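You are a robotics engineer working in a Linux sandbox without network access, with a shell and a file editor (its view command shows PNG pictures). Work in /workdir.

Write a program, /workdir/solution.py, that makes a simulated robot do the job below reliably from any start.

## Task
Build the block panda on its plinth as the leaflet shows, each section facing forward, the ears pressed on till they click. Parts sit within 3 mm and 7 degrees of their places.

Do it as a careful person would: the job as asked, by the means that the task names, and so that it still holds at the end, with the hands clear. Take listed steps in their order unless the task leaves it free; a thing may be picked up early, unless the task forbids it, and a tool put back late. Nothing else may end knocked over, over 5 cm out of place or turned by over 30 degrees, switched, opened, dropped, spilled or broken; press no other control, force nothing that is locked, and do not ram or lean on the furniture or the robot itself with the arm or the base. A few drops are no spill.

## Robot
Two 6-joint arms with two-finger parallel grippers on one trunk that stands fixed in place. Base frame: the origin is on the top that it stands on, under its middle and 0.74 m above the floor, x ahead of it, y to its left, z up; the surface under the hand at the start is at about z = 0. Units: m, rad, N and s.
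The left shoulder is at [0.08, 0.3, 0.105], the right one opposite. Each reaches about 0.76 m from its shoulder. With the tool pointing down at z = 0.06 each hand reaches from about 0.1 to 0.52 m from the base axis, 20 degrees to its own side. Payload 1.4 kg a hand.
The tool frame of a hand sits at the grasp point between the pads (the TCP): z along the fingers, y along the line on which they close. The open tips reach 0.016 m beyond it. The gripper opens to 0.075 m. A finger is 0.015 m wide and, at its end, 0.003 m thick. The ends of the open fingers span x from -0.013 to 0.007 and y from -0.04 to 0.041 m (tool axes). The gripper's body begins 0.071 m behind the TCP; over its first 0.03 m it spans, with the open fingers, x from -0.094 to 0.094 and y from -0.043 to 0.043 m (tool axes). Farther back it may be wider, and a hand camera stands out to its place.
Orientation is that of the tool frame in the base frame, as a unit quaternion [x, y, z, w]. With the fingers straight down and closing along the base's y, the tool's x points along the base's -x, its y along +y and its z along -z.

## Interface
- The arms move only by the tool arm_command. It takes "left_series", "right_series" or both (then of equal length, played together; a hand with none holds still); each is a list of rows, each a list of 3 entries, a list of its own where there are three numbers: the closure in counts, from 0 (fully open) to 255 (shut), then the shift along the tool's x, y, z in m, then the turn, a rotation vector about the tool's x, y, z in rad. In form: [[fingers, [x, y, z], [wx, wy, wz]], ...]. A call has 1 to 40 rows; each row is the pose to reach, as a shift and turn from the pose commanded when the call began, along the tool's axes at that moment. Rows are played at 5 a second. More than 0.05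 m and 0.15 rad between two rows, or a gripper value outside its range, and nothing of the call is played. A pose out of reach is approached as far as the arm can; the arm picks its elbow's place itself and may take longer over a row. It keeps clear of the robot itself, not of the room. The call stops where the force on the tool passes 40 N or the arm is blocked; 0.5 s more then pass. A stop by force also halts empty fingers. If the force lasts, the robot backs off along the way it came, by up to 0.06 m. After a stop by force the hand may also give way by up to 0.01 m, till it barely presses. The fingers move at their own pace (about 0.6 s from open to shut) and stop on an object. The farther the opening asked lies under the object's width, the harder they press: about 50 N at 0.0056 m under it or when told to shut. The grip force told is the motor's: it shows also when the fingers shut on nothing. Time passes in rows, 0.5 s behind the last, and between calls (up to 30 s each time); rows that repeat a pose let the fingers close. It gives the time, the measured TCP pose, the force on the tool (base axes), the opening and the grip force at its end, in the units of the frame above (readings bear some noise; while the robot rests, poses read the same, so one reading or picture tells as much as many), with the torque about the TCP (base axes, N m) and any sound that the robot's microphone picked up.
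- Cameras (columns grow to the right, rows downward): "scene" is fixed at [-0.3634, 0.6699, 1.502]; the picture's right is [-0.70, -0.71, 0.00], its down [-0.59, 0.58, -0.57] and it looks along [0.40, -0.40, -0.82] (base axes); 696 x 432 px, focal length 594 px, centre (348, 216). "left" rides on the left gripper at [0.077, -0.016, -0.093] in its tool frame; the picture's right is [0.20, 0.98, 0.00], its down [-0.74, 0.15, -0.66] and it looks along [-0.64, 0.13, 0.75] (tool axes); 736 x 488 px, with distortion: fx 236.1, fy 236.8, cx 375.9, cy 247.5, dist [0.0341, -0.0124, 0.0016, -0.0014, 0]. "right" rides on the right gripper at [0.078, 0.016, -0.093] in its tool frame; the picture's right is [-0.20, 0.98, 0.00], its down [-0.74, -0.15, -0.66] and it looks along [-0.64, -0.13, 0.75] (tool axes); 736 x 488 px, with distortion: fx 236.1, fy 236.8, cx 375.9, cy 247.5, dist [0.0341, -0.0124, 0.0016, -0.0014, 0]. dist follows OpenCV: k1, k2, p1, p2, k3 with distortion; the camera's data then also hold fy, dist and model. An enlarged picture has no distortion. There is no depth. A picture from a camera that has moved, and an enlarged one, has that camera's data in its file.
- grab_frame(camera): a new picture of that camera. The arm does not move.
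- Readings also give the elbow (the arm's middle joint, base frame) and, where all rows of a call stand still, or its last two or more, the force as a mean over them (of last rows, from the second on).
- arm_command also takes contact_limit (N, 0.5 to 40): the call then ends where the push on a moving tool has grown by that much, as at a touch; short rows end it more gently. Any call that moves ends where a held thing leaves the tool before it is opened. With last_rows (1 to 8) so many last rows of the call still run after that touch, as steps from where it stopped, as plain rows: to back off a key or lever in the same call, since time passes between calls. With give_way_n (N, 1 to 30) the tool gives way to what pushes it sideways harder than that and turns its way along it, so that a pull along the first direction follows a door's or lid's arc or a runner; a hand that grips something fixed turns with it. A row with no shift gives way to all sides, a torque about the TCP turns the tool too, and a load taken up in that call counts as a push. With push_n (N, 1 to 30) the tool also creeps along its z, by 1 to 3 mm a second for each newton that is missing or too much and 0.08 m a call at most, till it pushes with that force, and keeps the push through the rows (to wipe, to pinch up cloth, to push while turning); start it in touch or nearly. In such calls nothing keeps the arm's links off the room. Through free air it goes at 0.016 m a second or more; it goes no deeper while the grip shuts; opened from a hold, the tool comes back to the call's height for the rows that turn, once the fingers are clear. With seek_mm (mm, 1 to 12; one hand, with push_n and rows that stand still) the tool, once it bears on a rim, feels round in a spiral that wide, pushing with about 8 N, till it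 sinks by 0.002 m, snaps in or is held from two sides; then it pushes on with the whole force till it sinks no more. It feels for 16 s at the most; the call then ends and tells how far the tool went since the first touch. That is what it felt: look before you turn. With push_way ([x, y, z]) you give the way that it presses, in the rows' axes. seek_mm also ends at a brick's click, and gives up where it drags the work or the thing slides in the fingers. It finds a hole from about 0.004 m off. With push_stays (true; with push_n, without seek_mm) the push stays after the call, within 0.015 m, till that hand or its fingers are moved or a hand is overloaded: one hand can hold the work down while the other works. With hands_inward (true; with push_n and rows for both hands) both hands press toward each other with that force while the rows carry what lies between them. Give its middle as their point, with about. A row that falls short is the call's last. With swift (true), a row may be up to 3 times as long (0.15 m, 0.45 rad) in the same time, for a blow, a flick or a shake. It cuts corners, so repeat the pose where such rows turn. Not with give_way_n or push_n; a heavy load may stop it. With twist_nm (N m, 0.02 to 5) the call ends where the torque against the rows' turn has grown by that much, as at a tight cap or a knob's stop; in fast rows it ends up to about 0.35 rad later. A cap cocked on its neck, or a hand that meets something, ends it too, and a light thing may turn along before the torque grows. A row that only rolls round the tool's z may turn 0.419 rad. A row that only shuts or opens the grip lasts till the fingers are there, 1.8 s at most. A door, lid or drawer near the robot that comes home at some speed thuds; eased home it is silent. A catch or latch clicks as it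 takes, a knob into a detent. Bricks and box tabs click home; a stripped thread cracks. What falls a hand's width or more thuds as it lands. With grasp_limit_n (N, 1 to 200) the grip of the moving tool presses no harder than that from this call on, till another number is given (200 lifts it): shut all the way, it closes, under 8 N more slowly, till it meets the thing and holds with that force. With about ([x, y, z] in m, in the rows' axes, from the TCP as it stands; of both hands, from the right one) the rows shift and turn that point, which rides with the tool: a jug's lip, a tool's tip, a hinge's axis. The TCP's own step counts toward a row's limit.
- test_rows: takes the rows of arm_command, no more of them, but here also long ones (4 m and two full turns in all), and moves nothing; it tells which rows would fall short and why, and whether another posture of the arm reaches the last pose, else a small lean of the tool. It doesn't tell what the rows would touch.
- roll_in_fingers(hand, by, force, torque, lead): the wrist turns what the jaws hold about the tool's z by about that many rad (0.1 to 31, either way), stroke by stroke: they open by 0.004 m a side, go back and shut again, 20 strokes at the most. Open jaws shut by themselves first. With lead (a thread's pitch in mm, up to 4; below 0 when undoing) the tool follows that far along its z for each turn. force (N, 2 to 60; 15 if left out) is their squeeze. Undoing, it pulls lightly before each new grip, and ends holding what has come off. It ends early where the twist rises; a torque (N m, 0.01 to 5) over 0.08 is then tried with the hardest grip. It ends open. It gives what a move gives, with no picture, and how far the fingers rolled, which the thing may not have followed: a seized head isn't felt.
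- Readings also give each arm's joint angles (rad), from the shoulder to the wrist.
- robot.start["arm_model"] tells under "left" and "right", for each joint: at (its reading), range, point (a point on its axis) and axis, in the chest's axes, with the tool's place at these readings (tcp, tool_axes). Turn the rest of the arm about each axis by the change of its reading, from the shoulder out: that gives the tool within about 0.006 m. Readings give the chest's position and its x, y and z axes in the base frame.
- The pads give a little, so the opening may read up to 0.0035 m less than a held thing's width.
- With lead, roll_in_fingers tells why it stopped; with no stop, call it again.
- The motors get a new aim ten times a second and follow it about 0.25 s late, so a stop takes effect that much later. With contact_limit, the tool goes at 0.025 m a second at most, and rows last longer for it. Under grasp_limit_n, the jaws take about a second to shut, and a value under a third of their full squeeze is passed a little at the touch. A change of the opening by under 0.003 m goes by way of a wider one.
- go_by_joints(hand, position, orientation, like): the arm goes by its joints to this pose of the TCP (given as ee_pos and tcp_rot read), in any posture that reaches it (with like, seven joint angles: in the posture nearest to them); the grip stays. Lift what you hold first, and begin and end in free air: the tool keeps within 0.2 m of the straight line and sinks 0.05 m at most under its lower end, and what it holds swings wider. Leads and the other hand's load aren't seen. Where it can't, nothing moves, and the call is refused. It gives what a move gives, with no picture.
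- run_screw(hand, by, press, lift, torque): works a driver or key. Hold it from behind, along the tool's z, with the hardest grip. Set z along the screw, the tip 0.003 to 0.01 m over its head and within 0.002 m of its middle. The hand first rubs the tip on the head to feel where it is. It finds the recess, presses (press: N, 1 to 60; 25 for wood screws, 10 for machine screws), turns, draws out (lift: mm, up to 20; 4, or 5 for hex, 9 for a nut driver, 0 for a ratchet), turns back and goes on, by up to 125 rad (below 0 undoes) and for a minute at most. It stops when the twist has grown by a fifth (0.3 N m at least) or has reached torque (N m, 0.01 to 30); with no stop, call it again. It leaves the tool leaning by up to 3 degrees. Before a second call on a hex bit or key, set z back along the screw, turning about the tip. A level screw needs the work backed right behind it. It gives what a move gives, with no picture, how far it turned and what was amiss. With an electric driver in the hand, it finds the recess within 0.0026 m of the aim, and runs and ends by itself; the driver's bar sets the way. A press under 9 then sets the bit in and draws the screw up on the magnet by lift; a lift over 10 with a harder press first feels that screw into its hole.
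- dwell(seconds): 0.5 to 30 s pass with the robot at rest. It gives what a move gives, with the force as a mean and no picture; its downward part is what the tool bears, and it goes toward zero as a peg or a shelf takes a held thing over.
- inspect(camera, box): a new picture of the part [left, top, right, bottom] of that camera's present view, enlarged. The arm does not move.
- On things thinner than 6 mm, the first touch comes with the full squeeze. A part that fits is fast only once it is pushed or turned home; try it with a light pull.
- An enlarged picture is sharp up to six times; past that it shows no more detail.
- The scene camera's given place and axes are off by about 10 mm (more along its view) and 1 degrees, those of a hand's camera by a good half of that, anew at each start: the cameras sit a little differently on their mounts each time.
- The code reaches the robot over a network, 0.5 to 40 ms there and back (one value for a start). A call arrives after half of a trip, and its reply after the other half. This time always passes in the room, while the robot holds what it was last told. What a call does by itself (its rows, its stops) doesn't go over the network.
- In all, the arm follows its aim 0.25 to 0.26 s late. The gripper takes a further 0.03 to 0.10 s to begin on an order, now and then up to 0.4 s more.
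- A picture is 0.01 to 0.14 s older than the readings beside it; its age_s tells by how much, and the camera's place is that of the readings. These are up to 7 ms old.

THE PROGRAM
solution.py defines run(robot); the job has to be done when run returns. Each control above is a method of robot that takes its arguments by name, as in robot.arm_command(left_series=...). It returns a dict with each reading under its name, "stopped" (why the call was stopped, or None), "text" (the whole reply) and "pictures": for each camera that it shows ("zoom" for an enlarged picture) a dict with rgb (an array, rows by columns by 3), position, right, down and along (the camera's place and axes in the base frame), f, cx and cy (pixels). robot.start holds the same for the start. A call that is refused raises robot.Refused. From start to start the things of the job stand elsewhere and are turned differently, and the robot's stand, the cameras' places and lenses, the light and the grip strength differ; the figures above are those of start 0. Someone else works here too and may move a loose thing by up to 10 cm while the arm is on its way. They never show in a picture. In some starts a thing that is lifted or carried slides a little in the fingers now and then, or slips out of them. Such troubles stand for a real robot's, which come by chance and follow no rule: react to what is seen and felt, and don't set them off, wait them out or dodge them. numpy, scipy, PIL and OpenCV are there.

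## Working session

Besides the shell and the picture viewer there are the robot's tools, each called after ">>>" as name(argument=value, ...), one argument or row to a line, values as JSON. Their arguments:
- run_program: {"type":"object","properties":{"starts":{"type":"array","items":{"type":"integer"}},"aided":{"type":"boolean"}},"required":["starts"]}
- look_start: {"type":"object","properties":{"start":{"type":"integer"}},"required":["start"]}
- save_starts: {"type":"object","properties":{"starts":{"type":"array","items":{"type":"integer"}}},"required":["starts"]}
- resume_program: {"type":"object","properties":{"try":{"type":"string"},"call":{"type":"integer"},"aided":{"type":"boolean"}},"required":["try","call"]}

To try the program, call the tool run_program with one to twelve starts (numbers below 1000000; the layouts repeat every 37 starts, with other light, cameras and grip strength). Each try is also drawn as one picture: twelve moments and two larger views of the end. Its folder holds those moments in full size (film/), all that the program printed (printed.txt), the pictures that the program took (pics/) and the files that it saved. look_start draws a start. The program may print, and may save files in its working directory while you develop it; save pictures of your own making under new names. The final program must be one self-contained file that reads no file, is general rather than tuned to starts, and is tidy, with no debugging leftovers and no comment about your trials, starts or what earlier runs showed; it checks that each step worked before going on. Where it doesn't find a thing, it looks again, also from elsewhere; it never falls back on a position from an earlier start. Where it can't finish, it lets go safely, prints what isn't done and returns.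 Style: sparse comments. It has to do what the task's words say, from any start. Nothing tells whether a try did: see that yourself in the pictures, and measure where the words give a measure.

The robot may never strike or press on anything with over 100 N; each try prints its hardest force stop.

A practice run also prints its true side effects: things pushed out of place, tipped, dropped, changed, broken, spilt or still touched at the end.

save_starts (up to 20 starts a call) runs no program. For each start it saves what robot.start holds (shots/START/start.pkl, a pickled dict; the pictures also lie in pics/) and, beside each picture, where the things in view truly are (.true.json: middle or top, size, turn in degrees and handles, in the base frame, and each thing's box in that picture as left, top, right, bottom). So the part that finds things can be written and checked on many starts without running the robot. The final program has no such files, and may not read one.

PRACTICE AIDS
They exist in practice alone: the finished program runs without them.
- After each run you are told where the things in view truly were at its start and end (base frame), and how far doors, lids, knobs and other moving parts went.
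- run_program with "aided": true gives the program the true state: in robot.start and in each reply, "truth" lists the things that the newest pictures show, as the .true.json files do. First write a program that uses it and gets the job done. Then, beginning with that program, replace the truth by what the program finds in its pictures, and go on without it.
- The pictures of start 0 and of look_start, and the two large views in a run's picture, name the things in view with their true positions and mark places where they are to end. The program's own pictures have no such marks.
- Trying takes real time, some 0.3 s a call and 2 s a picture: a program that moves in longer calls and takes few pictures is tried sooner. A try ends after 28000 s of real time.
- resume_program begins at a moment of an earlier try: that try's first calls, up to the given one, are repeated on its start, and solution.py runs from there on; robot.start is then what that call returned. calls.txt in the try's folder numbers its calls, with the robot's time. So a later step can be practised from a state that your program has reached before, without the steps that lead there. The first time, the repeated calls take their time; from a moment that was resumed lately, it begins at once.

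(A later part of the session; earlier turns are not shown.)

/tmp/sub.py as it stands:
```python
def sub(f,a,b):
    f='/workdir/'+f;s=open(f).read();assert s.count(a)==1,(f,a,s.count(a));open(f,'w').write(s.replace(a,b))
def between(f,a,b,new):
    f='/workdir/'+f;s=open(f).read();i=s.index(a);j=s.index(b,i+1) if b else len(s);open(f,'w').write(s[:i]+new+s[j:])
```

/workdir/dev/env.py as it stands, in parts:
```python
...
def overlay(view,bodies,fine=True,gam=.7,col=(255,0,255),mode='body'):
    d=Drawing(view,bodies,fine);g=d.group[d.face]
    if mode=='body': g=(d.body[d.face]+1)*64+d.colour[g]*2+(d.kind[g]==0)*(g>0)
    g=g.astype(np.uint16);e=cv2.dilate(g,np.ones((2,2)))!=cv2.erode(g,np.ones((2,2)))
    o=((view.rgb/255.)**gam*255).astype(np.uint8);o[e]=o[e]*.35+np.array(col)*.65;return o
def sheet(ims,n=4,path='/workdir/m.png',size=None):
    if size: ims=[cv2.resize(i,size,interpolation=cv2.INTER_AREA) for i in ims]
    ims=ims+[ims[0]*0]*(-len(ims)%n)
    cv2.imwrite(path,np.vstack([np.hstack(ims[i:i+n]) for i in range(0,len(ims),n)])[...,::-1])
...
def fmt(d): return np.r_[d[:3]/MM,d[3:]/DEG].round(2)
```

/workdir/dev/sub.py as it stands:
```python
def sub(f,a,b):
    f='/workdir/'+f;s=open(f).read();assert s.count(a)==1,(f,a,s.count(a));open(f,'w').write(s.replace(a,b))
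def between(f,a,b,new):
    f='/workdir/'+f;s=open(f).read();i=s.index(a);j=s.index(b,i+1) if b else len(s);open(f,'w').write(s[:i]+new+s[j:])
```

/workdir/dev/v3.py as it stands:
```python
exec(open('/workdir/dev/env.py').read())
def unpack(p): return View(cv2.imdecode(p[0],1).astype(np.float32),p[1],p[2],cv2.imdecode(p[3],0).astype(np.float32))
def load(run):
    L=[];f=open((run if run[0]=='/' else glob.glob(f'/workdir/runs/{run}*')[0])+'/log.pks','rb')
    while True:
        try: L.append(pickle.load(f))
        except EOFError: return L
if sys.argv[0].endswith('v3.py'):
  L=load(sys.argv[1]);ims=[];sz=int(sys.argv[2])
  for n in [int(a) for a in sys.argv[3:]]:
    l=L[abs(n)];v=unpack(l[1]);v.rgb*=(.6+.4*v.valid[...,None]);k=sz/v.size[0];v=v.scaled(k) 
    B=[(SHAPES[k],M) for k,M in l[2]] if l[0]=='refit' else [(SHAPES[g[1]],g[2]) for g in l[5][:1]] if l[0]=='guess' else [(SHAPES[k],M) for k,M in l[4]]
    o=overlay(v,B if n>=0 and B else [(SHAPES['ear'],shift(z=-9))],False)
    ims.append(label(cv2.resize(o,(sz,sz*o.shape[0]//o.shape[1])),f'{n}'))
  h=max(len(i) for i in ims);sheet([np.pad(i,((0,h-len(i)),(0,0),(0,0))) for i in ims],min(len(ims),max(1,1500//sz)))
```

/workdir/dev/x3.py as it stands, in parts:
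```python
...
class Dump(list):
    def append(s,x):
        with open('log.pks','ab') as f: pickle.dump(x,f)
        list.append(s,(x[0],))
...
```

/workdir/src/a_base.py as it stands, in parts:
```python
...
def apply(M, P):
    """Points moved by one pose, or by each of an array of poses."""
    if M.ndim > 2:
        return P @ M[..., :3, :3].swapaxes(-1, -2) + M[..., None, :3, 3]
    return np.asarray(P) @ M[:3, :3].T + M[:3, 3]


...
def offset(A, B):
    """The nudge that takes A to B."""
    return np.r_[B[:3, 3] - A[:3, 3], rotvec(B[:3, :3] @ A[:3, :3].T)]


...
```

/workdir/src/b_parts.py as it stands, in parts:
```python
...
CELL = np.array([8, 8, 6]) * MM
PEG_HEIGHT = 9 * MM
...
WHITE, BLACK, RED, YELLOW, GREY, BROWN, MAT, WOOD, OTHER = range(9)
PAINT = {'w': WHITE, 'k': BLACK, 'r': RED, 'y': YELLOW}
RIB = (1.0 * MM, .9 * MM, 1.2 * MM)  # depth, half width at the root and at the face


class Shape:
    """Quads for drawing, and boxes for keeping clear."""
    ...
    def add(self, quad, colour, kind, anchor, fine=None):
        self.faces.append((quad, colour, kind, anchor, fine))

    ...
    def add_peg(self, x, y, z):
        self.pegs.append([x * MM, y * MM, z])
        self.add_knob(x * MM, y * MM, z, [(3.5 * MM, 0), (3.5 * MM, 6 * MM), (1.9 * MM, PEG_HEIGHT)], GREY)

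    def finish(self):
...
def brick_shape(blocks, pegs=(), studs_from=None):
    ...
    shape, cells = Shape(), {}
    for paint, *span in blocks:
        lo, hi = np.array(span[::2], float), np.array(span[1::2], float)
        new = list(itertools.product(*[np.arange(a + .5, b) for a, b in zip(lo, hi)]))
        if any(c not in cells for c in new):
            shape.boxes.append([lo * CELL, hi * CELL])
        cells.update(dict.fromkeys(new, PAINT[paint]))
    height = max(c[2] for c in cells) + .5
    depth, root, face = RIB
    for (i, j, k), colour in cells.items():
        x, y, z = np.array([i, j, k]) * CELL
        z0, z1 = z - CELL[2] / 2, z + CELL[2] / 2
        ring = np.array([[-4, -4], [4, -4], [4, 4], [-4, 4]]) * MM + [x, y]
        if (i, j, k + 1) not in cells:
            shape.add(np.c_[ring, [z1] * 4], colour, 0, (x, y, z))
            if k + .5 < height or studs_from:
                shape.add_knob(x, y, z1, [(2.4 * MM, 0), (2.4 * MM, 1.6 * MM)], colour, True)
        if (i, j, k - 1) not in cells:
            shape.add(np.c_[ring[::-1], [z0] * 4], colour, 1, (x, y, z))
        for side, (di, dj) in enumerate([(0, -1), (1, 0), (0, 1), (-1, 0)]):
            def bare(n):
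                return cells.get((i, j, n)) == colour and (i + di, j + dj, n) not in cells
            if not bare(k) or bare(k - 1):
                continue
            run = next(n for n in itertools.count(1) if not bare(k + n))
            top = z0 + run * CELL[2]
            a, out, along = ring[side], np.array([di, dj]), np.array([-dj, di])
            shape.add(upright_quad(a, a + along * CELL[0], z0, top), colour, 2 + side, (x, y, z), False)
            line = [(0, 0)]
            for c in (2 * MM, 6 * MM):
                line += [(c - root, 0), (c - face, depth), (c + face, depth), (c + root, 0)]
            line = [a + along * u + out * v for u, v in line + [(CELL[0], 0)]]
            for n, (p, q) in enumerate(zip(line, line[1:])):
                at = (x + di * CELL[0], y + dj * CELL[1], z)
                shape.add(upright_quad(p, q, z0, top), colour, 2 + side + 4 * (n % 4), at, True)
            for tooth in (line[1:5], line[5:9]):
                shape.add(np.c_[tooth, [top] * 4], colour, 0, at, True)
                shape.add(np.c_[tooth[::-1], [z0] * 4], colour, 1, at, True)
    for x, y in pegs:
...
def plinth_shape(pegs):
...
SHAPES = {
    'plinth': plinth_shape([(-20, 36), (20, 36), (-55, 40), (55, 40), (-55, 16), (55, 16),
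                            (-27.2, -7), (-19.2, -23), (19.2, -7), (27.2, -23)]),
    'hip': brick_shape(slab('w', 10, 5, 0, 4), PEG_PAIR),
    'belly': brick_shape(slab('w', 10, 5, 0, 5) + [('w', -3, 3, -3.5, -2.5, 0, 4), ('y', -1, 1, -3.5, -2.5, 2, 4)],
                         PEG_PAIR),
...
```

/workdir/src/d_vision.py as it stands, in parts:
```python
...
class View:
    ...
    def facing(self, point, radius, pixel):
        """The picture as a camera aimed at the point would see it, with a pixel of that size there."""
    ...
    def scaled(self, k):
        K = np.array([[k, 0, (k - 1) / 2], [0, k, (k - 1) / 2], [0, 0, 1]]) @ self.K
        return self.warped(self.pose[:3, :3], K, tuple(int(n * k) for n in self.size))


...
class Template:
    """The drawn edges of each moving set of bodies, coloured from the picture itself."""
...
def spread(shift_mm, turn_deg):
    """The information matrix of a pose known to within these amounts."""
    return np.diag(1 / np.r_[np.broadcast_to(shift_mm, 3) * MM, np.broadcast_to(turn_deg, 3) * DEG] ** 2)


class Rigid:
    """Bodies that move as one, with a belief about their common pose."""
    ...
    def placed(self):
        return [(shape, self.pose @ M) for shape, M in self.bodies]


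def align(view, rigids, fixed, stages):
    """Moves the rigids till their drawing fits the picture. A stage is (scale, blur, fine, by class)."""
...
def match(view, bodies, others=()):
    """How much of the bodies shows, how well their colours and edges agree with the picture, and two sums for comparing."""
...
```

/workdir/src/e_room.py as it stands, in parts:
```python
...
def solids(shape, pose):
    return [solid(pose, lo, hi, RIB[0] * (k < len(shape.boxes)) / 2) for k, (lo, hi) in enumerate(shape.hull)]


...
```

View /workdir/m.png

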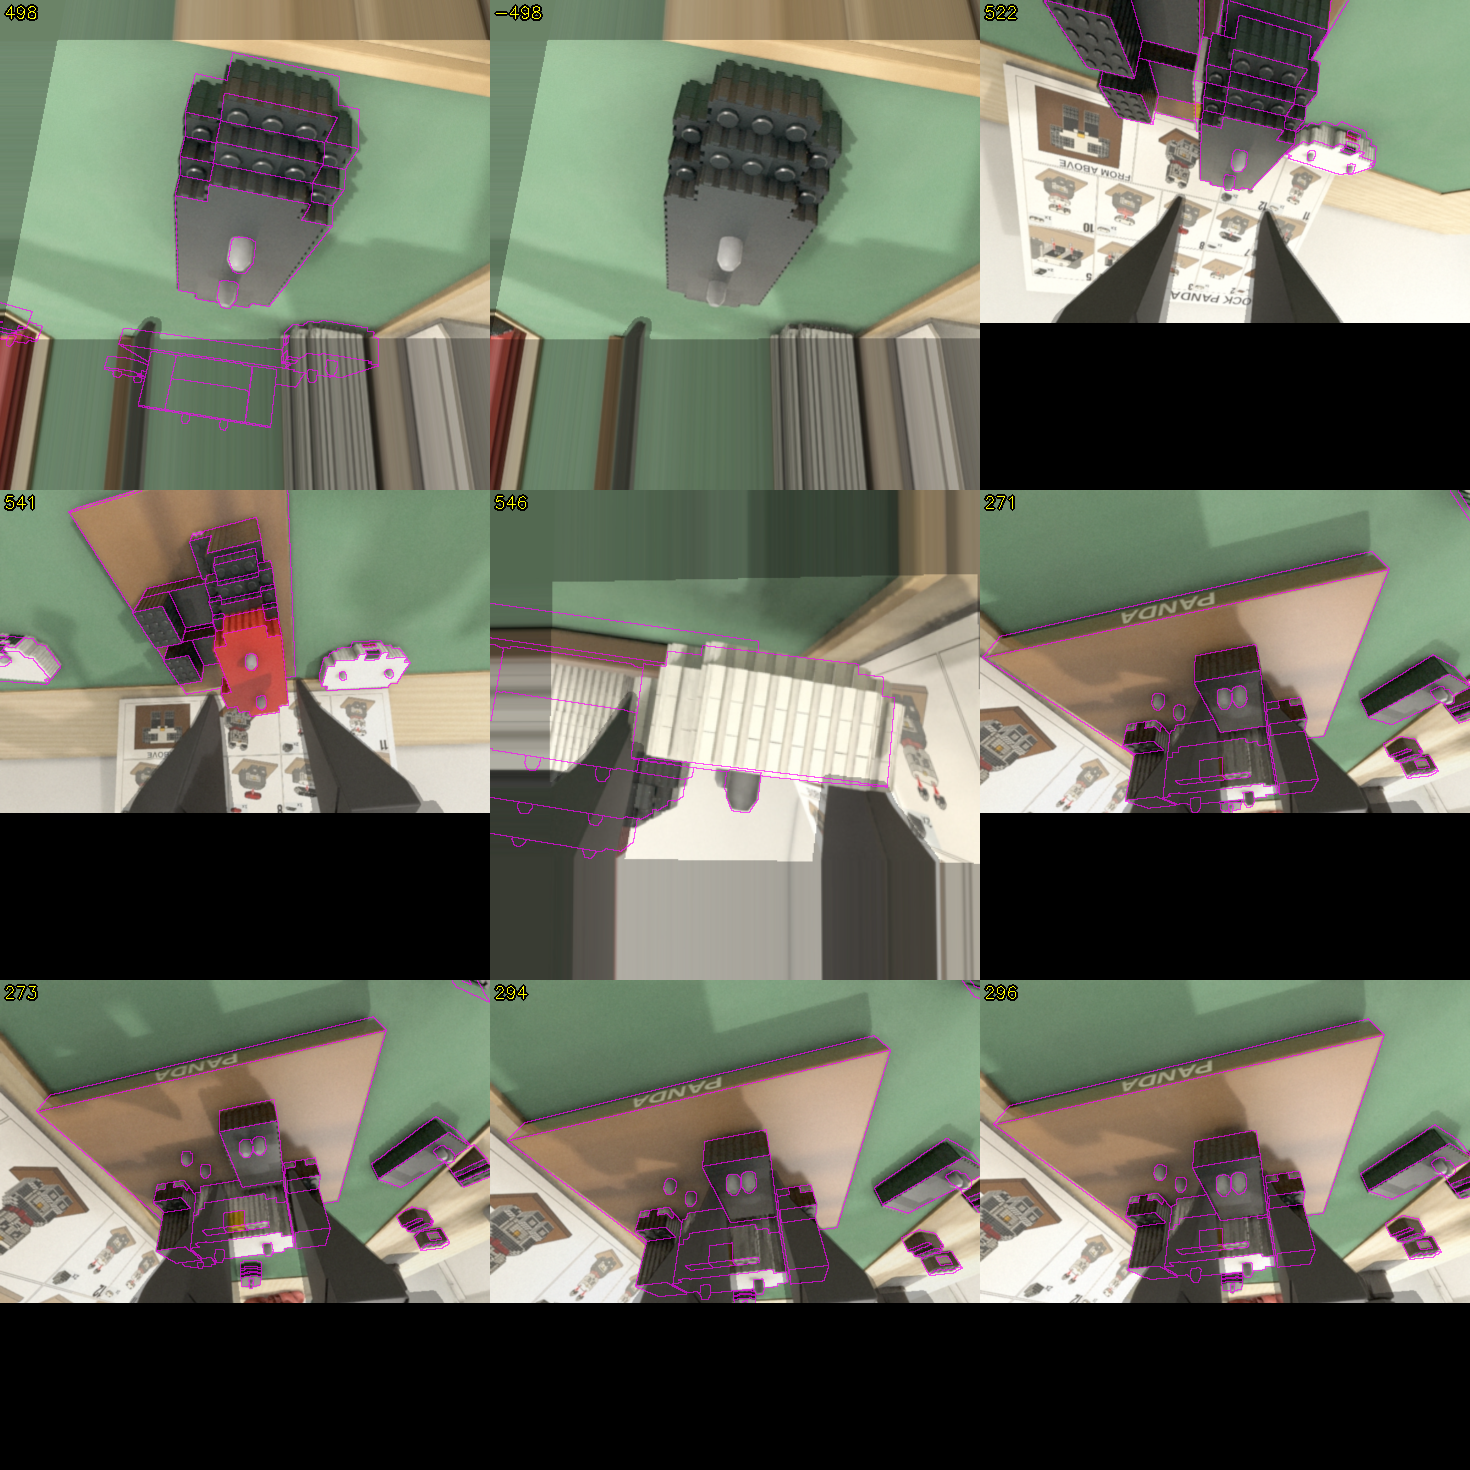

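View /workdir/runs/015_start1/film.png

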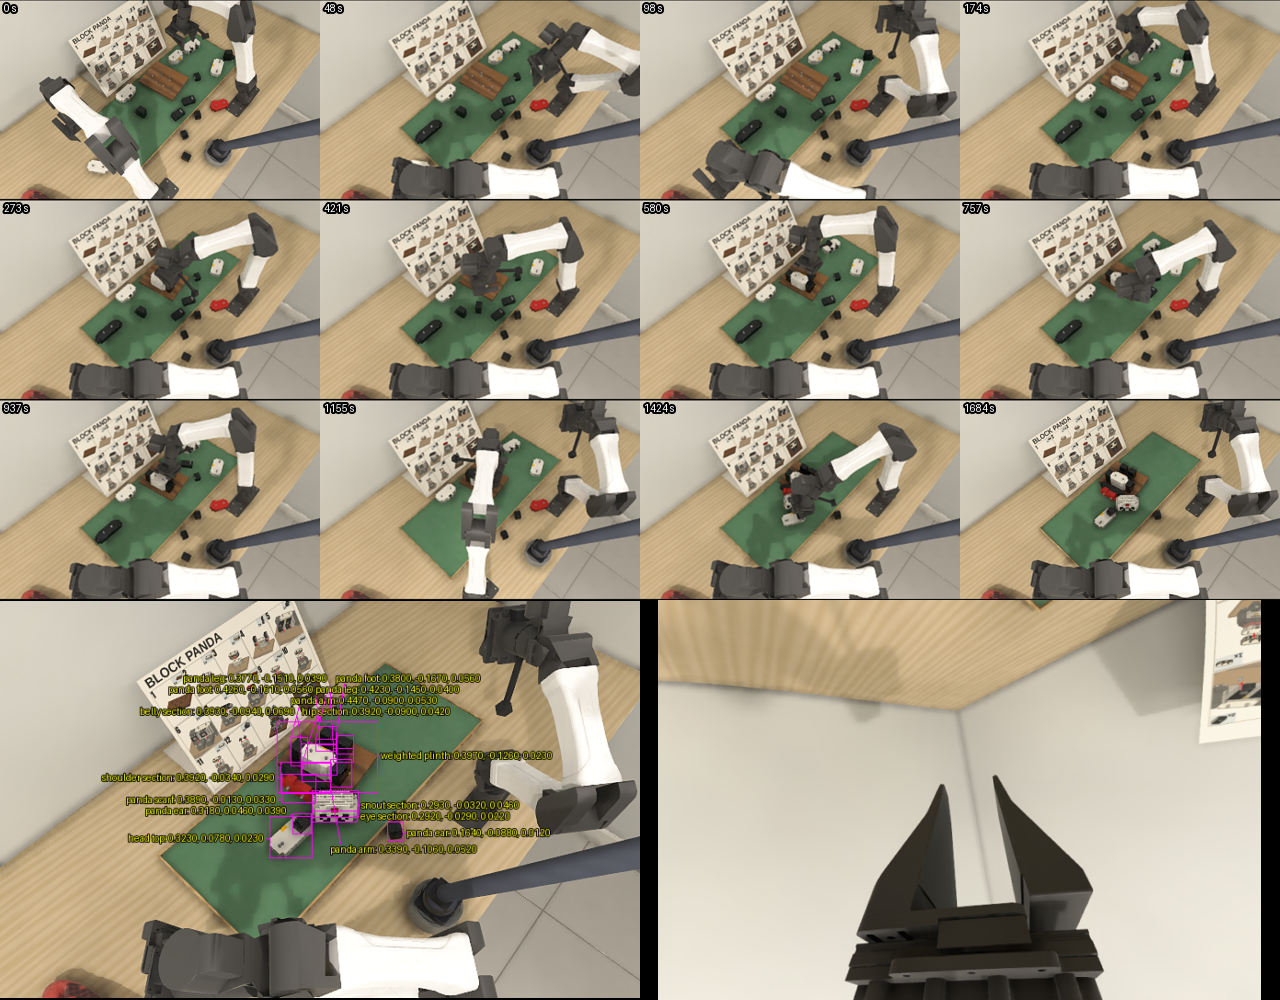

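```bash
cd /workdir; sed -n '/PLAN.*ear/,$p' runs/015_start1/detail.txt | grep -v "guess" | cut -c1-190 | head -42; cat > dev/v4.py <<'E'
exec(open('/workdir/dev/v3.py').read().split("if sys.argv")[0])
L=load(sys.argv[1]);ims=[]
for n in map(int,sys.argv[3:]):
    l=L[n];v=unpack(l[1]);B=[(SHAPES[k],M) for k,M in l[2]];s,M=B[0];r=float(sys.argv[2]);v=v.facing(apply(M,s.middle),r,r/245)
    t=Template(v,B,[],1.,True);back=np.linalg.inv(OPPONENT).T
    ims+=[((np.clip(a,0,255)/255)**.55*255).astype(np.uint8) for a in (v.rgb,t.drawn@back)]+[overlay(v,B,True,.55)]
sheet(ims,3)
E
python dev/v4.py 015_start1 .04 273 498 546
```

```text
PLAN 0.2s ('ear', 'right', True, 0, 24, 'tilt', 32, 29)
  play r 31  err [-2.2 -0.4  1.9 -0.2  0.1  0. ] F [2. 2. 2.] gap 33.3  
travel 5.4s right [0.16 0.02 0.06] [-2.2 -0.4  1.9 -0.2  0.1  0. ]
  refit 592 0.2s ear [1.07 0.95 0.42] [ 0.4 -0.3  0.6  0.4 -1.2  0. ]
  play r 2 {'contact_limit': 20} err [-0.1  0.4  0.4 -0.   0.2  0.1] F [-0.  1.  1.] gap 33.3  
  play r 5 {'contact_limit': 14} err [-0.1  0.5 -1.1  0.   0.2  0.2] F [-0.  0.  0.] gap 33.3  
  play r 3  err [-0.5 -1.1 -1.2  0.2 -0.1 -0. ] F [0. 1. 0.] gap 23.4  
  play r 4  err [ 0.9  0.4  0.2  0.3 -0.1 -0. ] F [ 0. -2. -2.] gap 23.4  
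  refit 593 0.2s ear [0.9  0.98 0.48] [-0.7  0.8  0.1 -1.1 -1.   0.5]
 grip [-1.37 -0.19 -0.82 -0.21  0.23  0.23]
  play r 30  err [-0.8 -1.2  1.8 -0.4 -0.  -0.3] F [-0. -0.  1.] gap 23.4  
travel 10.7s right [ 0.36 -0.1   0.24] [-0.8 -1.2  1.8 -0.4 -0.  -0.3]
  refit 594 0.3s plinth [0.94 0.99 0.28] [ 0.9 -0.3 -0.8 -0.   0.1 -0.3]
  refit 595 0.2s ear [0.94 0.97 0.43] [ 0.4  0.1 -0.4 -0.   0.3 -0. ]
 see 2.5s ear [-1.1 -0.4 26.  -0.4  0.6 -0.3] own [-0.3 -0.7  0.   0.2]
  play r 3 {'contact_limit': 20} err [-0.2  0.5 -0.7 -0.1 -0.   0.2] F [-1. -0.  0.] gap 23.4  
  refit 596 0.3s plinth [0.92 0.99 0.26] [0.1 0.4 0.9 0.1 0.1 0.1]
  refit 597 0.2s ear [0.94 0.95 0.37] [ 0.2  0.1 -0.5 -0.   0.1 -0. ]
 see 2.4s ear [-0.6 -0.2 10.8 -0.2 -0.4 -0. ] own [-0.1 -0.3  0.   0.3]
  play r 6 {'contact_limit': 12} err [ 0.7  1.2  2.1  0.2 -0.4 -0. ] F [0. 2. 7.] gap 23.4  {'heard': 'snap'}
  refit 598 0.3s plinth [0.9  0.99 0.3 ] [-0.3  0.3  0.3 -0.1  0.1  0.1]
  refit 599 0.2s ear [0.93 0.96 0.44] [-0.4 -0.   0.1  0.  -0.1 -0. ]
 see 1.9s ear [ 0.6  0.  -0.8  0.2 -0.4  0.3] own [-0.1  0.5 -0.  -0.2]
  play r 10 {'push_n': 20, 'push_way': [0.5, 0.0, 0.9]} err [ 0.4 -0.3 -3.9  0.8 -1.4  0.2] F [-5. -2. 20.] gap 23.4  
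     TEXT right joints allow a turn about the tool's z of: [1.571, -2.618]
  play r 10 {'push_n': 30, 'push_way': [0.5, 0.0, 0.9]} err [ 1.  -0.1 -5.9  0.2 -1.1  0. ] F [-11.  -3.  28.] gap 23.4  
     TEXT right joints allow a turn about the tool's z of: [1.571, -2.618]
  refit 600 1.3s plinth [0.9  0.96 0.03] [-0.5 -1.2 -0.6  0.2  0.8 -0.6]
TROUBLE the plinth is not where it was
  play r 3  err [ 0.2  0.1  0.1  0.  -0.   0. ] F [-11.  -4.  27.] gap 23.4  
  play r 4  err [  1.2  -0.2 -15.6  -1.2   2.2  -0.1] F [-3. -3. -2.] gap 23.4  
  play r 16  err [-2.4  1.3  1.   0.4  0.5 -0.4] F [0. 1. 3.] gap 23.4  
travel 21.2s right [0.27 0.02 0.06] [-2.4  1.3  1.   0.4  0.5 -0.4]
  play r 3 {'contact_limit': 20} err [ 4.4 10.2  8.1  2.7 -1.2  0. ] F [-2. -2.  8.] gap 23.4  
  play r 3 {'contact_limit': 20} err [ 3.9  9.6  7.2  2.6 -1.1  0.2] F [-1. -2. 15.] gap 23.4  
  play r 3 {'contact_limit': 20} err [ 4.2  8.1  5.6  2.3 -0.6  0.2] F [-3. -2. 18.] gap 23.4  
  play r 7 {'contact_limit': 8} err [ 6.1 14.2 22.8  4.7 -1.5  0.2] F [-2. -3.  9.] gap 23.4 STOP stopped in row 4 (right hand): the force on the tool changed by as muc {'stopped in row 4 (r
  play r 3  err [-1.4 -3.5 -4.2 -1.3  0.3  0. ] F [1. 1. 4.] gap 33.6  
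  play r 4  err [-2.4 -3.6 -5.  -1.2  0.8  0.1] F [ 1.  0. -2.] gap 33.6  
  refit 601 0.2s ear [1.07 1.   0.33] [-0.   3.6  1.4 -1.   0.5 -0.4]
  play r 31  err [-0.9 -0.   2.   0.   0.2  0.1] F [ 1. -0.  1.] gap 74.5  
travel 6.3s right [ 0.36 -0.2   0.16] [-0.9 -0.   2.   0.   0.2  0.1]
```

View /workdir/m.png

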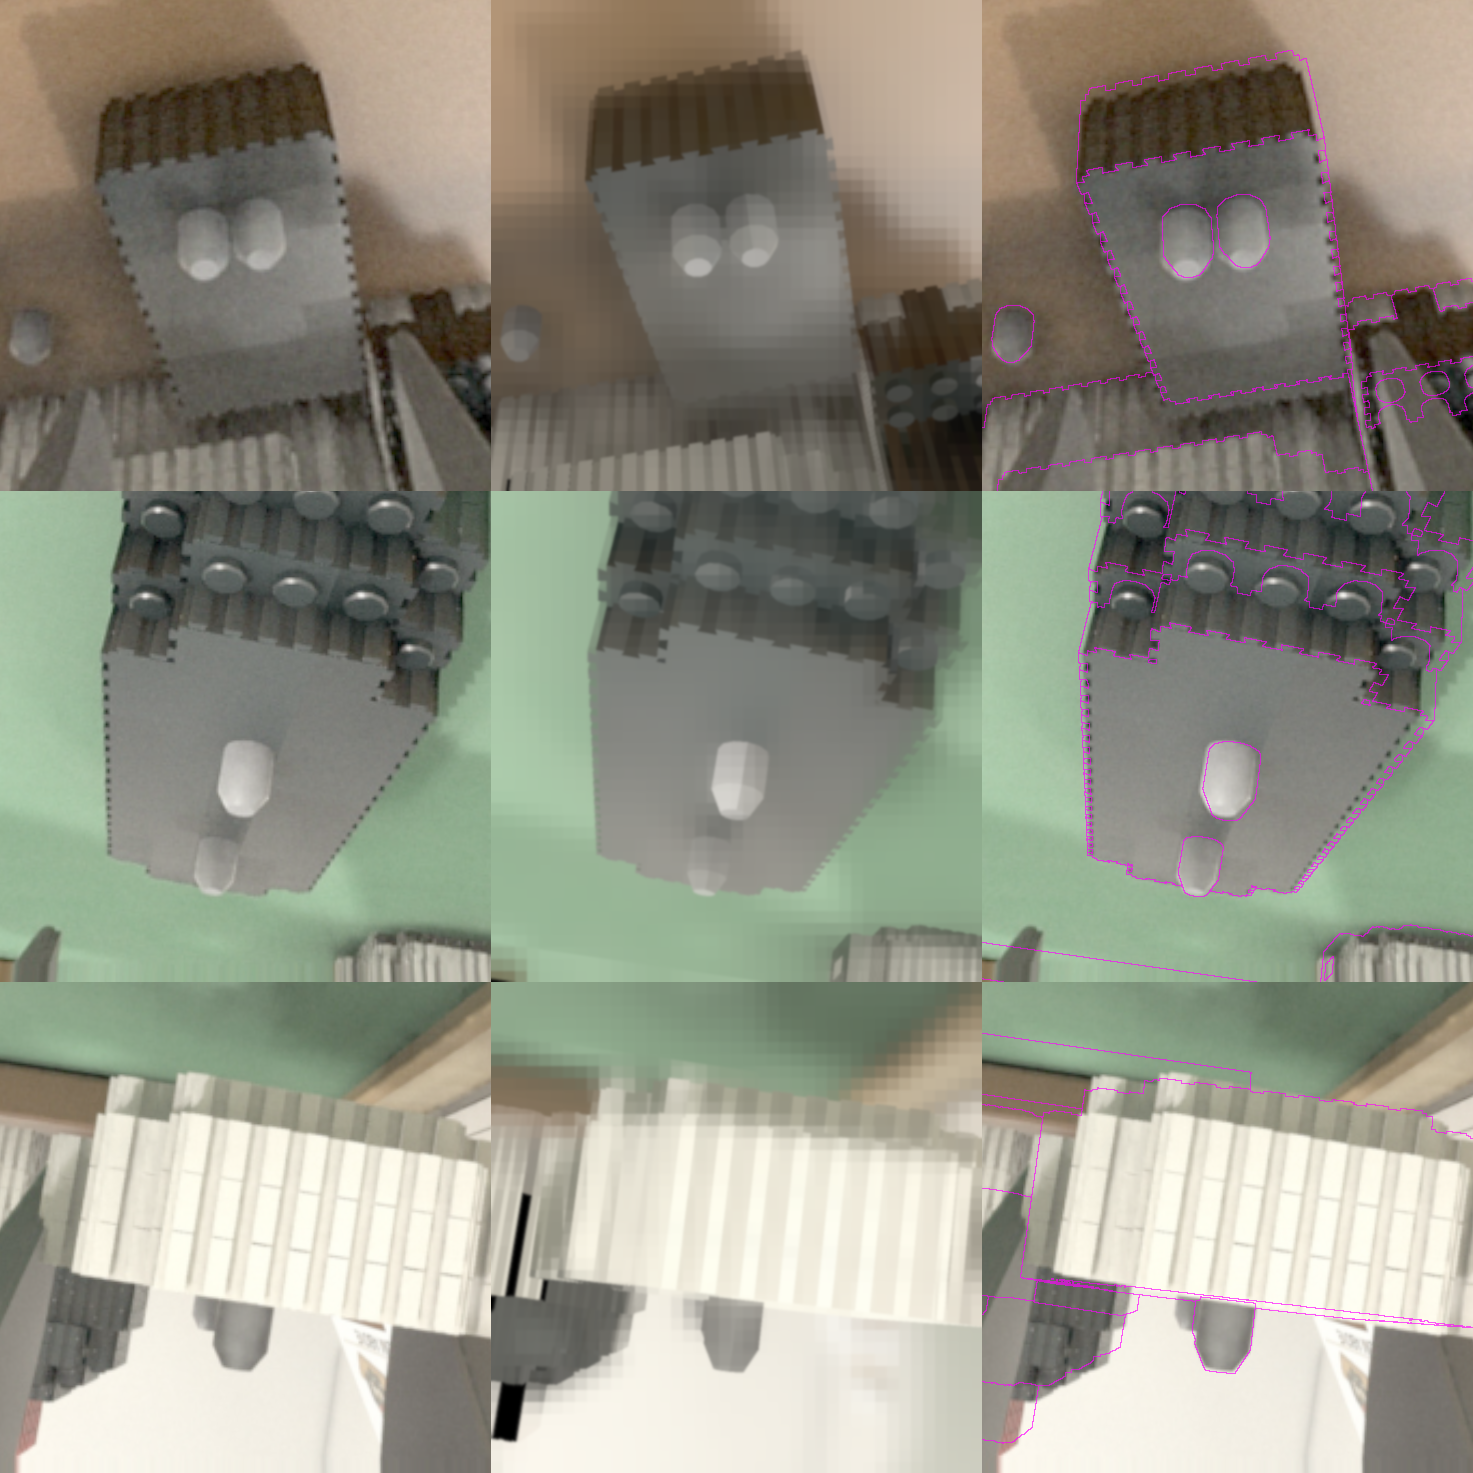

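```bash
cd /workdir; cat > /tmp/a.py <<'E'
exec(open('/workdir/dev/v3.py').read().split("if sys.argv")[0])
L=load('015_start1');l=L[273];v=unpack(l[1]);B=[(SHAPES[k],M) for k,M in l[2]];s,M=B[0];nom=[M for k,M in l[2] if k=='plinth'][0]@STEPS[5].place
print('start',fmt(offset(HERE,inv(nom)@l[4])),'end',fmt(offset(HERE,inv(nom)@l[5])))
r=Rigid(nom,[(s,HERE)],l[6]);print(match(v.scaled(.5),r.placed(),B[1:]),match(v.scaled(.5),B[:1],B[1:]))
for st in MIDDLE+FINE+FINE:
    align(v,[r],B[1:],[st]);print(fmt(offset(HERE,inv(nom)@r.pose)),np.round(match(v.scaled(.5),r.placed(),B[1:])[2:],2))
ims=[]
w=v.facing(apply(nom,s.middle),.04,.04/245)
ims=[overlay(w,[(s,P)]+B[1:],True,.55) for P in (nom,r.pose)]
w=v.facing(apply(nom,[.03,-.052,-.008]),.04,.04/245);ims.append(overlay(w,B[1:],True,.55))
sheet(ims,3)
E
python /tmp/a.py
```

```text
start [-0.87 -1.09 -0.26 -0.52  0.16  0.22] end [-0.63 -2.49  0.54 -3.45  0.19  0.27]
Match(seen=np.float64(1.0569037656903766), colour=np.float32(0.9647804), edges=np.float32(0.32877553), gain=np.float32(4376.6064), misfit=np.float32(120593.99)) Match(seen=np.float64(1.0516315572077655), colour=np.float32(0.94464076), edges=np.float32(0.2598474), gain=np.float32(4307.2266), misfit=np.float32(120945.25))
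[-0.19 -1.57  0.57 -2.01  0.18  0.11] [     0.32   4347.21 120608.55]
[-0.18 -2.16  0.78 -2.87  0.19 -0.06] [     0.3    4342.05 120700.22]
[-0.22 -2.03  1.45 -2.04  0.4  -0.15] [     0.33   4404.69 120549.91]
[-0.34 -1.68  1.8  -1.14  0.52 -0.03] [     0.34   4465.87 120489.28]
[-0.25 -1.88  1.81 -1.45  0.42 -0.21] [     0.33   4457.57 120505.23]
[-0.36 -1.64  1.92 -1.    0.56 -0.08] [     0.34   4469.23 120481.76]
```

View /workdir/m.png

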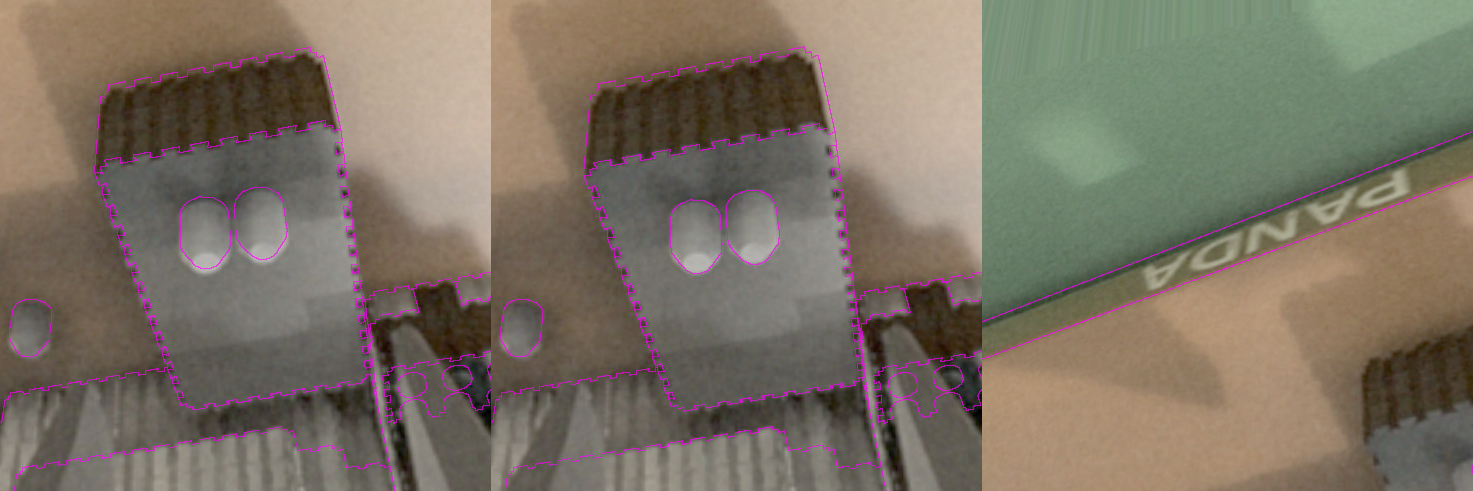

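```bash
cd /workdir; cat > dev/c1.py <<'E'
exec(open('/workdir/dev/v3.py').read().split("if sys.argv")[0])
cv2.setNumThreads(1)
src=open('src/b_parts.py').read()
src=src.replace("[(3.5 * MM, 0), (3.5 * MM, 6 * MM), (1.9 * MM, PEG_HEIGHT)]","[(P['pr']*MM,0),(P['pr']*MM,P['pc']*MM),(P['pt']*MM,P['ph']*MM)]").replace("RIB = (1.0 * MM, .9 * MM, 1.2 * MM)","RIB=(P['rd']*MM,P['rr']*MM,P['rf']*MM)")
src=src.replace("[(2.4 * MM, 0), (2.4 * MM, 1.6 * MM)]","[(P['sr']*MM,0),(P['sr']*MM,P['sh']*MM)]")
P=dict(pr=3.5,pc=6,pt=1.9,ph=9,rd=1,rr=.9,rf=1.2,sr=2.4,sh=1.6,lift=0,inset=0,kz=1)
def build(P):
    g=dict(globals(),P=P);exec(src,g);S=g['SHAPES']
    for k,s in S.items():
        if k=='plinth': continue
        for d in s.detail:
            q=d['quads'];q[...,2]=np.where(abs(q[...,2])<1e-6,P['lift']*MM,q[...,2])*P['kz']
            brick=~(d['kind'][d['group']]>=18)
            for a in (0,1): q[brick,:,a]-=np.sign(q[brick,:,a])*P['inset']*MM*(abs(q[brick,:,a])>.0095)
    return S
V=[];rng=np.random.default_rng(0)
for r in ('015_start0','015_start1'):
    for l in load(r):
        if l[0]=='refit' and l[3]==1 and l[2][0][0]!='plinth' and abs(l[1][1][0,2]-l[1][1][1,2])<1: V.append(l)
by=collections.defaultdict(list)
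for l in V: by[l[2][0][0]].append(l)
V=[]
for k,ls in by.items():
    good=[]
    for i in rng.permutation(len(ls))[:8]:
        l=ls[i];v=unpack(l[1]);r=Rigid(l[5],[(SHAPES[k],HERE)],spread(10,10));o=[(SHAPES[a],M) for a,M in l[2][1:]]
        align(v,[r],o,COARSE+MIDDLE+FINE+FINE);m=match(v,r.placed(),o)
        if m.seen>.9: good.append((m.edges,k,v,r.pose,l[2][1:]))
    good.sort(key=lambda g:-g[0]);V+=good[:3];print(k,np.round([g[0] for g in good],2))
def cost(P):
    S=build(P);t=0
    for e,k,v,M,o in V:
        r=Rigid(M,[(S[k],HERE)],spread(10,10));o=[(S[a],M) for a,M in o];align(v,[r],o,FINE[1:]*2);tt=Template(v,r.placed()+o,[],1.,True)
        t+=np.log1p(((tt.image-tt.drawn)**2).sum(2)/30)[v.valid>.5].sum()+sum(np.log1p((cv2.Sobel(tt.image-tt.drawn,cv2.CV_32F,1-j,j,scale=1/8)**2).sum(2)/2)[v.valid>.5].sum() for j in (0,1))
    return t
keys=sys.argv[1].split(',');c0=cost(P)
for k in keys:
    h=dict(lift=.4,kz=.015,pc=.6,ph=.4,sh=.3).get(k,.2);a,b=[cost(dict(P,**{k:P[k]+s*h})) for s in (-1,1)]
    print(k,P[k],h,round(a-c0),round(b-c0),'opt %.2f'%(P[k]-h*(b-a)/2/max(a+b-2*c0,1e-9)),flush=True)
E
(timeout 570 python dev/c1.py lift,inset,kz,rd,rr,rf > /tmp/o0.txt 2>&1 & timeout 570 python dev/c1.py pr,pc,pt,ph,sr,sh > /tmp/o1.txt 2>&1; wait); cat /tmp/o0.txt; tail -6 /tmp/o1.txt
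```

```text
hip [0.35 0.2  0.19 0.07]
belly [0.34 0.31 0.21 0.16]
arm [0.45 0.44 0.42 0.3  0.28 0.25 0.25 0.23]
leg [0.48 0.48 0.43 0.41 0.4  0.4  0.4  0.24]
foot [0.54 0.45 0.43 0.41]
shoulder [0.3  0.24 0.23 0.19 0.18]
scarf [0.44 0.35 0.33 0.32 0.31 0.2 ]
snout [ 0.39  0.36  0.34  0.3   0.24  0.23  0.22 -0.02]
eyes [0.34 0.26]
head [0.4  0.38 0.32 0.32 0.22]
ear [0.49 0.43 0.23 0.23 0.23 0.23 0.21 0.17]
lift 0 0.4 48756 -20154 opt 0.48
inset 0 0.2 17406 55934 opt -0.05
kz 1 0.015 -11356 52286 opt 0.99
rd 1 0.2 64567 62119 opt 1.00
rr 0.9 0.2 3628 14069 opt 0.84
rf 1.2 0.2 -47576 110672 opt 0.95
pr 3.5 0.2 10755 13926 opt 3.49
pc 6 0.6 5704 -1352 opt 6.49
pt 1.9 0.2 8178 -1428 opt 2.04
ph 9 0.4 14553 5798 opt 9.09
sr 2.4 0.2 8648 2671 opt 2.45
sh 1.6 0.3 -4256 13694 opt 1.31
```

```bash
cd /workdir; python - <<'E'
s=open('dev/c1.py').read();i=s.index("keys=sys.argv")
open('dev/c1.py','w').write(s[:i]+'''P.update(lift=.45,rf=1.03,rr=.88,kz=.995,pc=6.3,pt=2.,sh=1.4)
for rnd in range(2):
  for k in sys.argv[1].split(','):
    c0=cost(P);h=dict(lift=.3,kz=.01,pc=.6,ph=.4,sh=.3).get(k,.12);a,b=[cost(dict(P,**{k:P[k]+s*h})) for s in (-1,1)]
    P[k]+=np.clip(-h*(b-a)/2/max(a+b-2*c0,1e-9),-1.5*h,1.5*h);print(k,round(c0),round(a-c0),round(b-c0),'opt %.3f'%P[k],flush=True)
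''')
E
cat > dev/c2.py <<'E'
exec(open('/workdir/dev/v3.py').read().split("if sys.argv")[0])
cv2.setNumThreads(1)
V=[l for r in ('015_start0','015_start1') for l in load(r) if l[0]=='refit' and l[2][0][0]=='plinth' and l[3]<5]
V=[V[i] for i in np.linspace(0,len(V)-1,14).astype(int)]
pegs=(SHAPES['plinth'].pegs[:,:2]/MM).tolist()
def cost(P):
    global PLINTH_SIZE
    PLINTH_SIZE=np.array([P['w'],P['d'],P['h']])*MM;S=dict(SHAPES,plinth=plinth_shape(pegs));t=0
    for l in V:
        v=unpack(l[1]);B=[(S[k],M) for k,M in l[2]];n=l[3];r=Rigid(l[5],[(s,inv(l[5])@M) for s,M in B[:n]],spread(10,10));align(v,[r],B[n:],FINE);tt=Template(v,r.placed()+B[n:],[],1.,True)
        t+=np.log1p(((tt.image-tt.drawn)**2).sum(2)/30)[v.valid>.5].sum()+sum(np.log1p((cv2.Sobel(tt.image-tt.drawn,cv2.CV_32F,1-j,j,scale=1/8)**2).sum(2)/2)[v.valid>.5].sum() for j in (0,1))
    return t
P=dict(w=190,d=150,h=16)
for h in (12,13,14,15,16): print(h,round(cost(dict(P,h=h))),flush=True)
P['h']=14
for k in 'wd':
    print(k,[round(cost(dict(P,**{k:P[k]+s}))) for s in (-2,-1,0,1)],flush=True)
E
(timeout 570 python dev/c1.py lift,rf,rr,kz,inset,rd > /tmp/o0.txt 2>&1 & timeout 570 python dev/c2.py > /tmp/o1.txt 2>&1; wait); tail -12 /tmp/o0.txt; tail /tmp/o1.txt
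```

```text
lift 4556332 -4938 28912 opt 0.238
rf 4549558 24894 25059 opt 1.030
rr 4549550 9063 -1096 opt 0.957
kz 4549092 9999 10068 opt 0.995
inset 4549219 12194 15531 opt -0.007
rd 4547734 26261 28303 opt 0.998
lift 4548135 17205 13495 opt 0.256
rf 4547799 17666 30777 opt 1.014
rr 4547461 3614 982 opt 0.991
kz 4546820 11628 10718 opt 0.995
inset 4547511 15555 13954 opt -0.004
rd 4547587 27766 23146 opt 1.003
12 8759010
13 8774916
14 8792850
15 8817472
16 8840016
w [8796594, 8792965, 8792850, 8795147]
d [8797698, 8773679, 8792850, 8823079]
```

```bash
cd /workdir; python - <<'E'
exec(open('/workdir/dev/sub.py').read())
f='src/b_parts.py'
sub(f,"RIB = (1.0 * MM, .9 * MM, 1.2 * MM)  # depth, half width at the root and at the face\n","RIB = 1 * MM  # how far the ribs stand out, and half their width\nSEAM = np.array([.25, -.1]) * MM  # how far a brick's underside and top are from those of its cell\n")
sub(f,"    depth, root, face = RIB\n","")
sub(f,"z0, z1 = z - CELL[2] / 2, z + CELL[2] / 2","z0, z1 = z + np.array([-.5, .5]) * CELL[2] + SEAM * [(i, j, k - 1) not in cells, 1]")
sub(f,"top = z0 + run * CELL[2]","top = z1 + (run - 1) * CELL[2]")
sub(f,"line += [(c - root, 0), (c - face, depth), (c + face, depth), (c + root, 0)]","line += [(c - RIB, 0), (c - RIB, RIB), (c + RIB, RIB), (c + RIB, 0)]")
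sub(f,"(3.5 * MM, 6 * MM), (1.9 * MM, PEG_HEIGHT)","(3.5 * MM, 6.4 * MM), (2 * MM, PEG_HEIGHT)")
sub(f,"(2.4 * MM, 1.6 * MM)","(2.4 * MM, 1.5 * MM)")
sub('src/e_room.py',"RIB[0] *","RIB *")
s=open('dev/c2.py').read();i=s.index("def cost")
s=s[:i]+'''def plinth2(P):
    sh=Shape();w,d=P['w']/2*MM,P['d']/2*MM;ring=lambda i,z: np.array([[-w+i*MM,-d+i*MM,z*MM],[w-i*MM,-d+i*MM,z*MM],[w-i*MM,d-i*MM,z*MM],[-w+i*MM,d-i*MM,z*MM]])
    sh.boxes.append([[-w,-d,-.016],[w,d,0]]);sh.add(ring(P['c'],0),BROWN,0,(9,9,0))
    for n,(lo,hi,col,far) in enumerate([(ring(P['i'],-16),ring(P['i'],-P['h']),BLACK,10)]*P['pad']+[(ring(0,-P['h']),ring(0,-P['c']),BROWN,9)]+[(ring(0,-P['c']),ring(P['c'],0),BROWN,9)]*(P['c']>0)):
        for k in range(4): sh.add([lo[k],lo[(k+1)%4],hi[(k+1)%4],hi[k]],col,2+k+4*n,(far,far,0))
    for x,y in pegs: sh.add_peg(x,y,0)
    return sh.finish()
'''+s[i:s.index("P=dict")].replace("PLINTH_SIZE=np.array([P['w'],P['d'],P['h']])*MM;S=dict(SHAPES,plinth=plinth_shape(pegs))","S=dict(SHAPES,plinth=plinth2(P))")+'''
P=dict(w=190,d=150,h=12,c=0,i=2,pad=0)
for ch in eval(sys.argv[1]): print(ch,round(cost(dict(P,**ch))),flush=True)
'''
open('dev/c2.py','w').write(s)
E
(timeout 570 python dev/c2.py "[{},dict(h=11),dict(h=10),dict(h=13),dict(d=149),dict(d=148),dict(w=189),dict(c=.7),dict(c=1.4)]" > /tmp/o0.txt 2>&1 & timeout 570 python dev/c2.py "[dict(pad=1,i=i,h=h) for h in (12,13) for i in (0,1,2,3,5)]" > /tmp/o1.txt 2>&1; wait); tail -12 /tmp/o0.txt; tail /tmp/o1.txt
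```

```text
{} 8741764
{'h': 11} 8760915
{'h': 10} 8800559
{'h': 13} 8758073
{'d': 149} 8717381
{'d': 148} 8736169
{'w': 189} 8741262
{'c': 0.7} 8719169
{'c': 1.4} 8758782
{'pad': 1, 'i': 0, 'h': 12} 8707575
{'pad': 1, 'i': 1, 'h': 12} 8699247
{'pad': 1, 'i': 2, 'h': 12} 8725887
{'pad': 1, 'i': 3, 'h': 12} 8741764
{'pad': 1, 'i': 5, 'h': 12} 8741764
{'pad': 1, 'i': 0, 'h': 13} 8734944
{'pad': 1, 'i': 1, 'h': 13} 8740482
{'pad': 1, 'i': 2, 'h': 13} 8758073
{'pad': 1, 'i': 3, 'h': 13} 8758073
{'pad': 1, 'i': 5, 'h': 13} 8758073
```

```bash
cd /workdir; sed -i 's/P=dict(w=190,d=150,h=12,c=0,i=2,pad=0)/P=dict(w=190,d=150,h=12,c=.6,i=.6,pad=1)/' dev/c2.py
(timeout 570 python dev/c2.py "[{},dict(h=11.5),dict(h=12.5),dict(d=149.5),dict(d=149),dict(w=189.5),dict(w=190.5)]" > /tmp/o0.txt 2>&1 & timeout 570 python dev/c2.py "[dict(c=.3),dict(c=.9),dict(i=.2),dict(i=1),dict(c=0,d=149.2,w=189.4,i=.3),dict(c=0,d=149.2,w=189.4,i=.8)]" > /tmp/o1.txt 2>&1; wait); tail -12 /tmp/o0.txt; tail /tmp/o1.txt
```

```text
{} 8681172
{'h': 11.5} 8675339
{'h': 12.5} 8699548
{'d': 149.5} 8689150
{'d': 149} 8706231
{'w': 189.5} 8670950
{'w': 190.5} 8693554
{'c': 0.3} 8684561
{'c': 0.9} 8691255
{'i': 0.2} 8687318
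{'i': 1} 8679591
{'c': 0, 'd': 149.2, 'w': 189.4, 'i': 0.3} 8682993
{'c': 0, 'd': 149.2, 'w': 189.4, 'i': 0.8} 8677264
```

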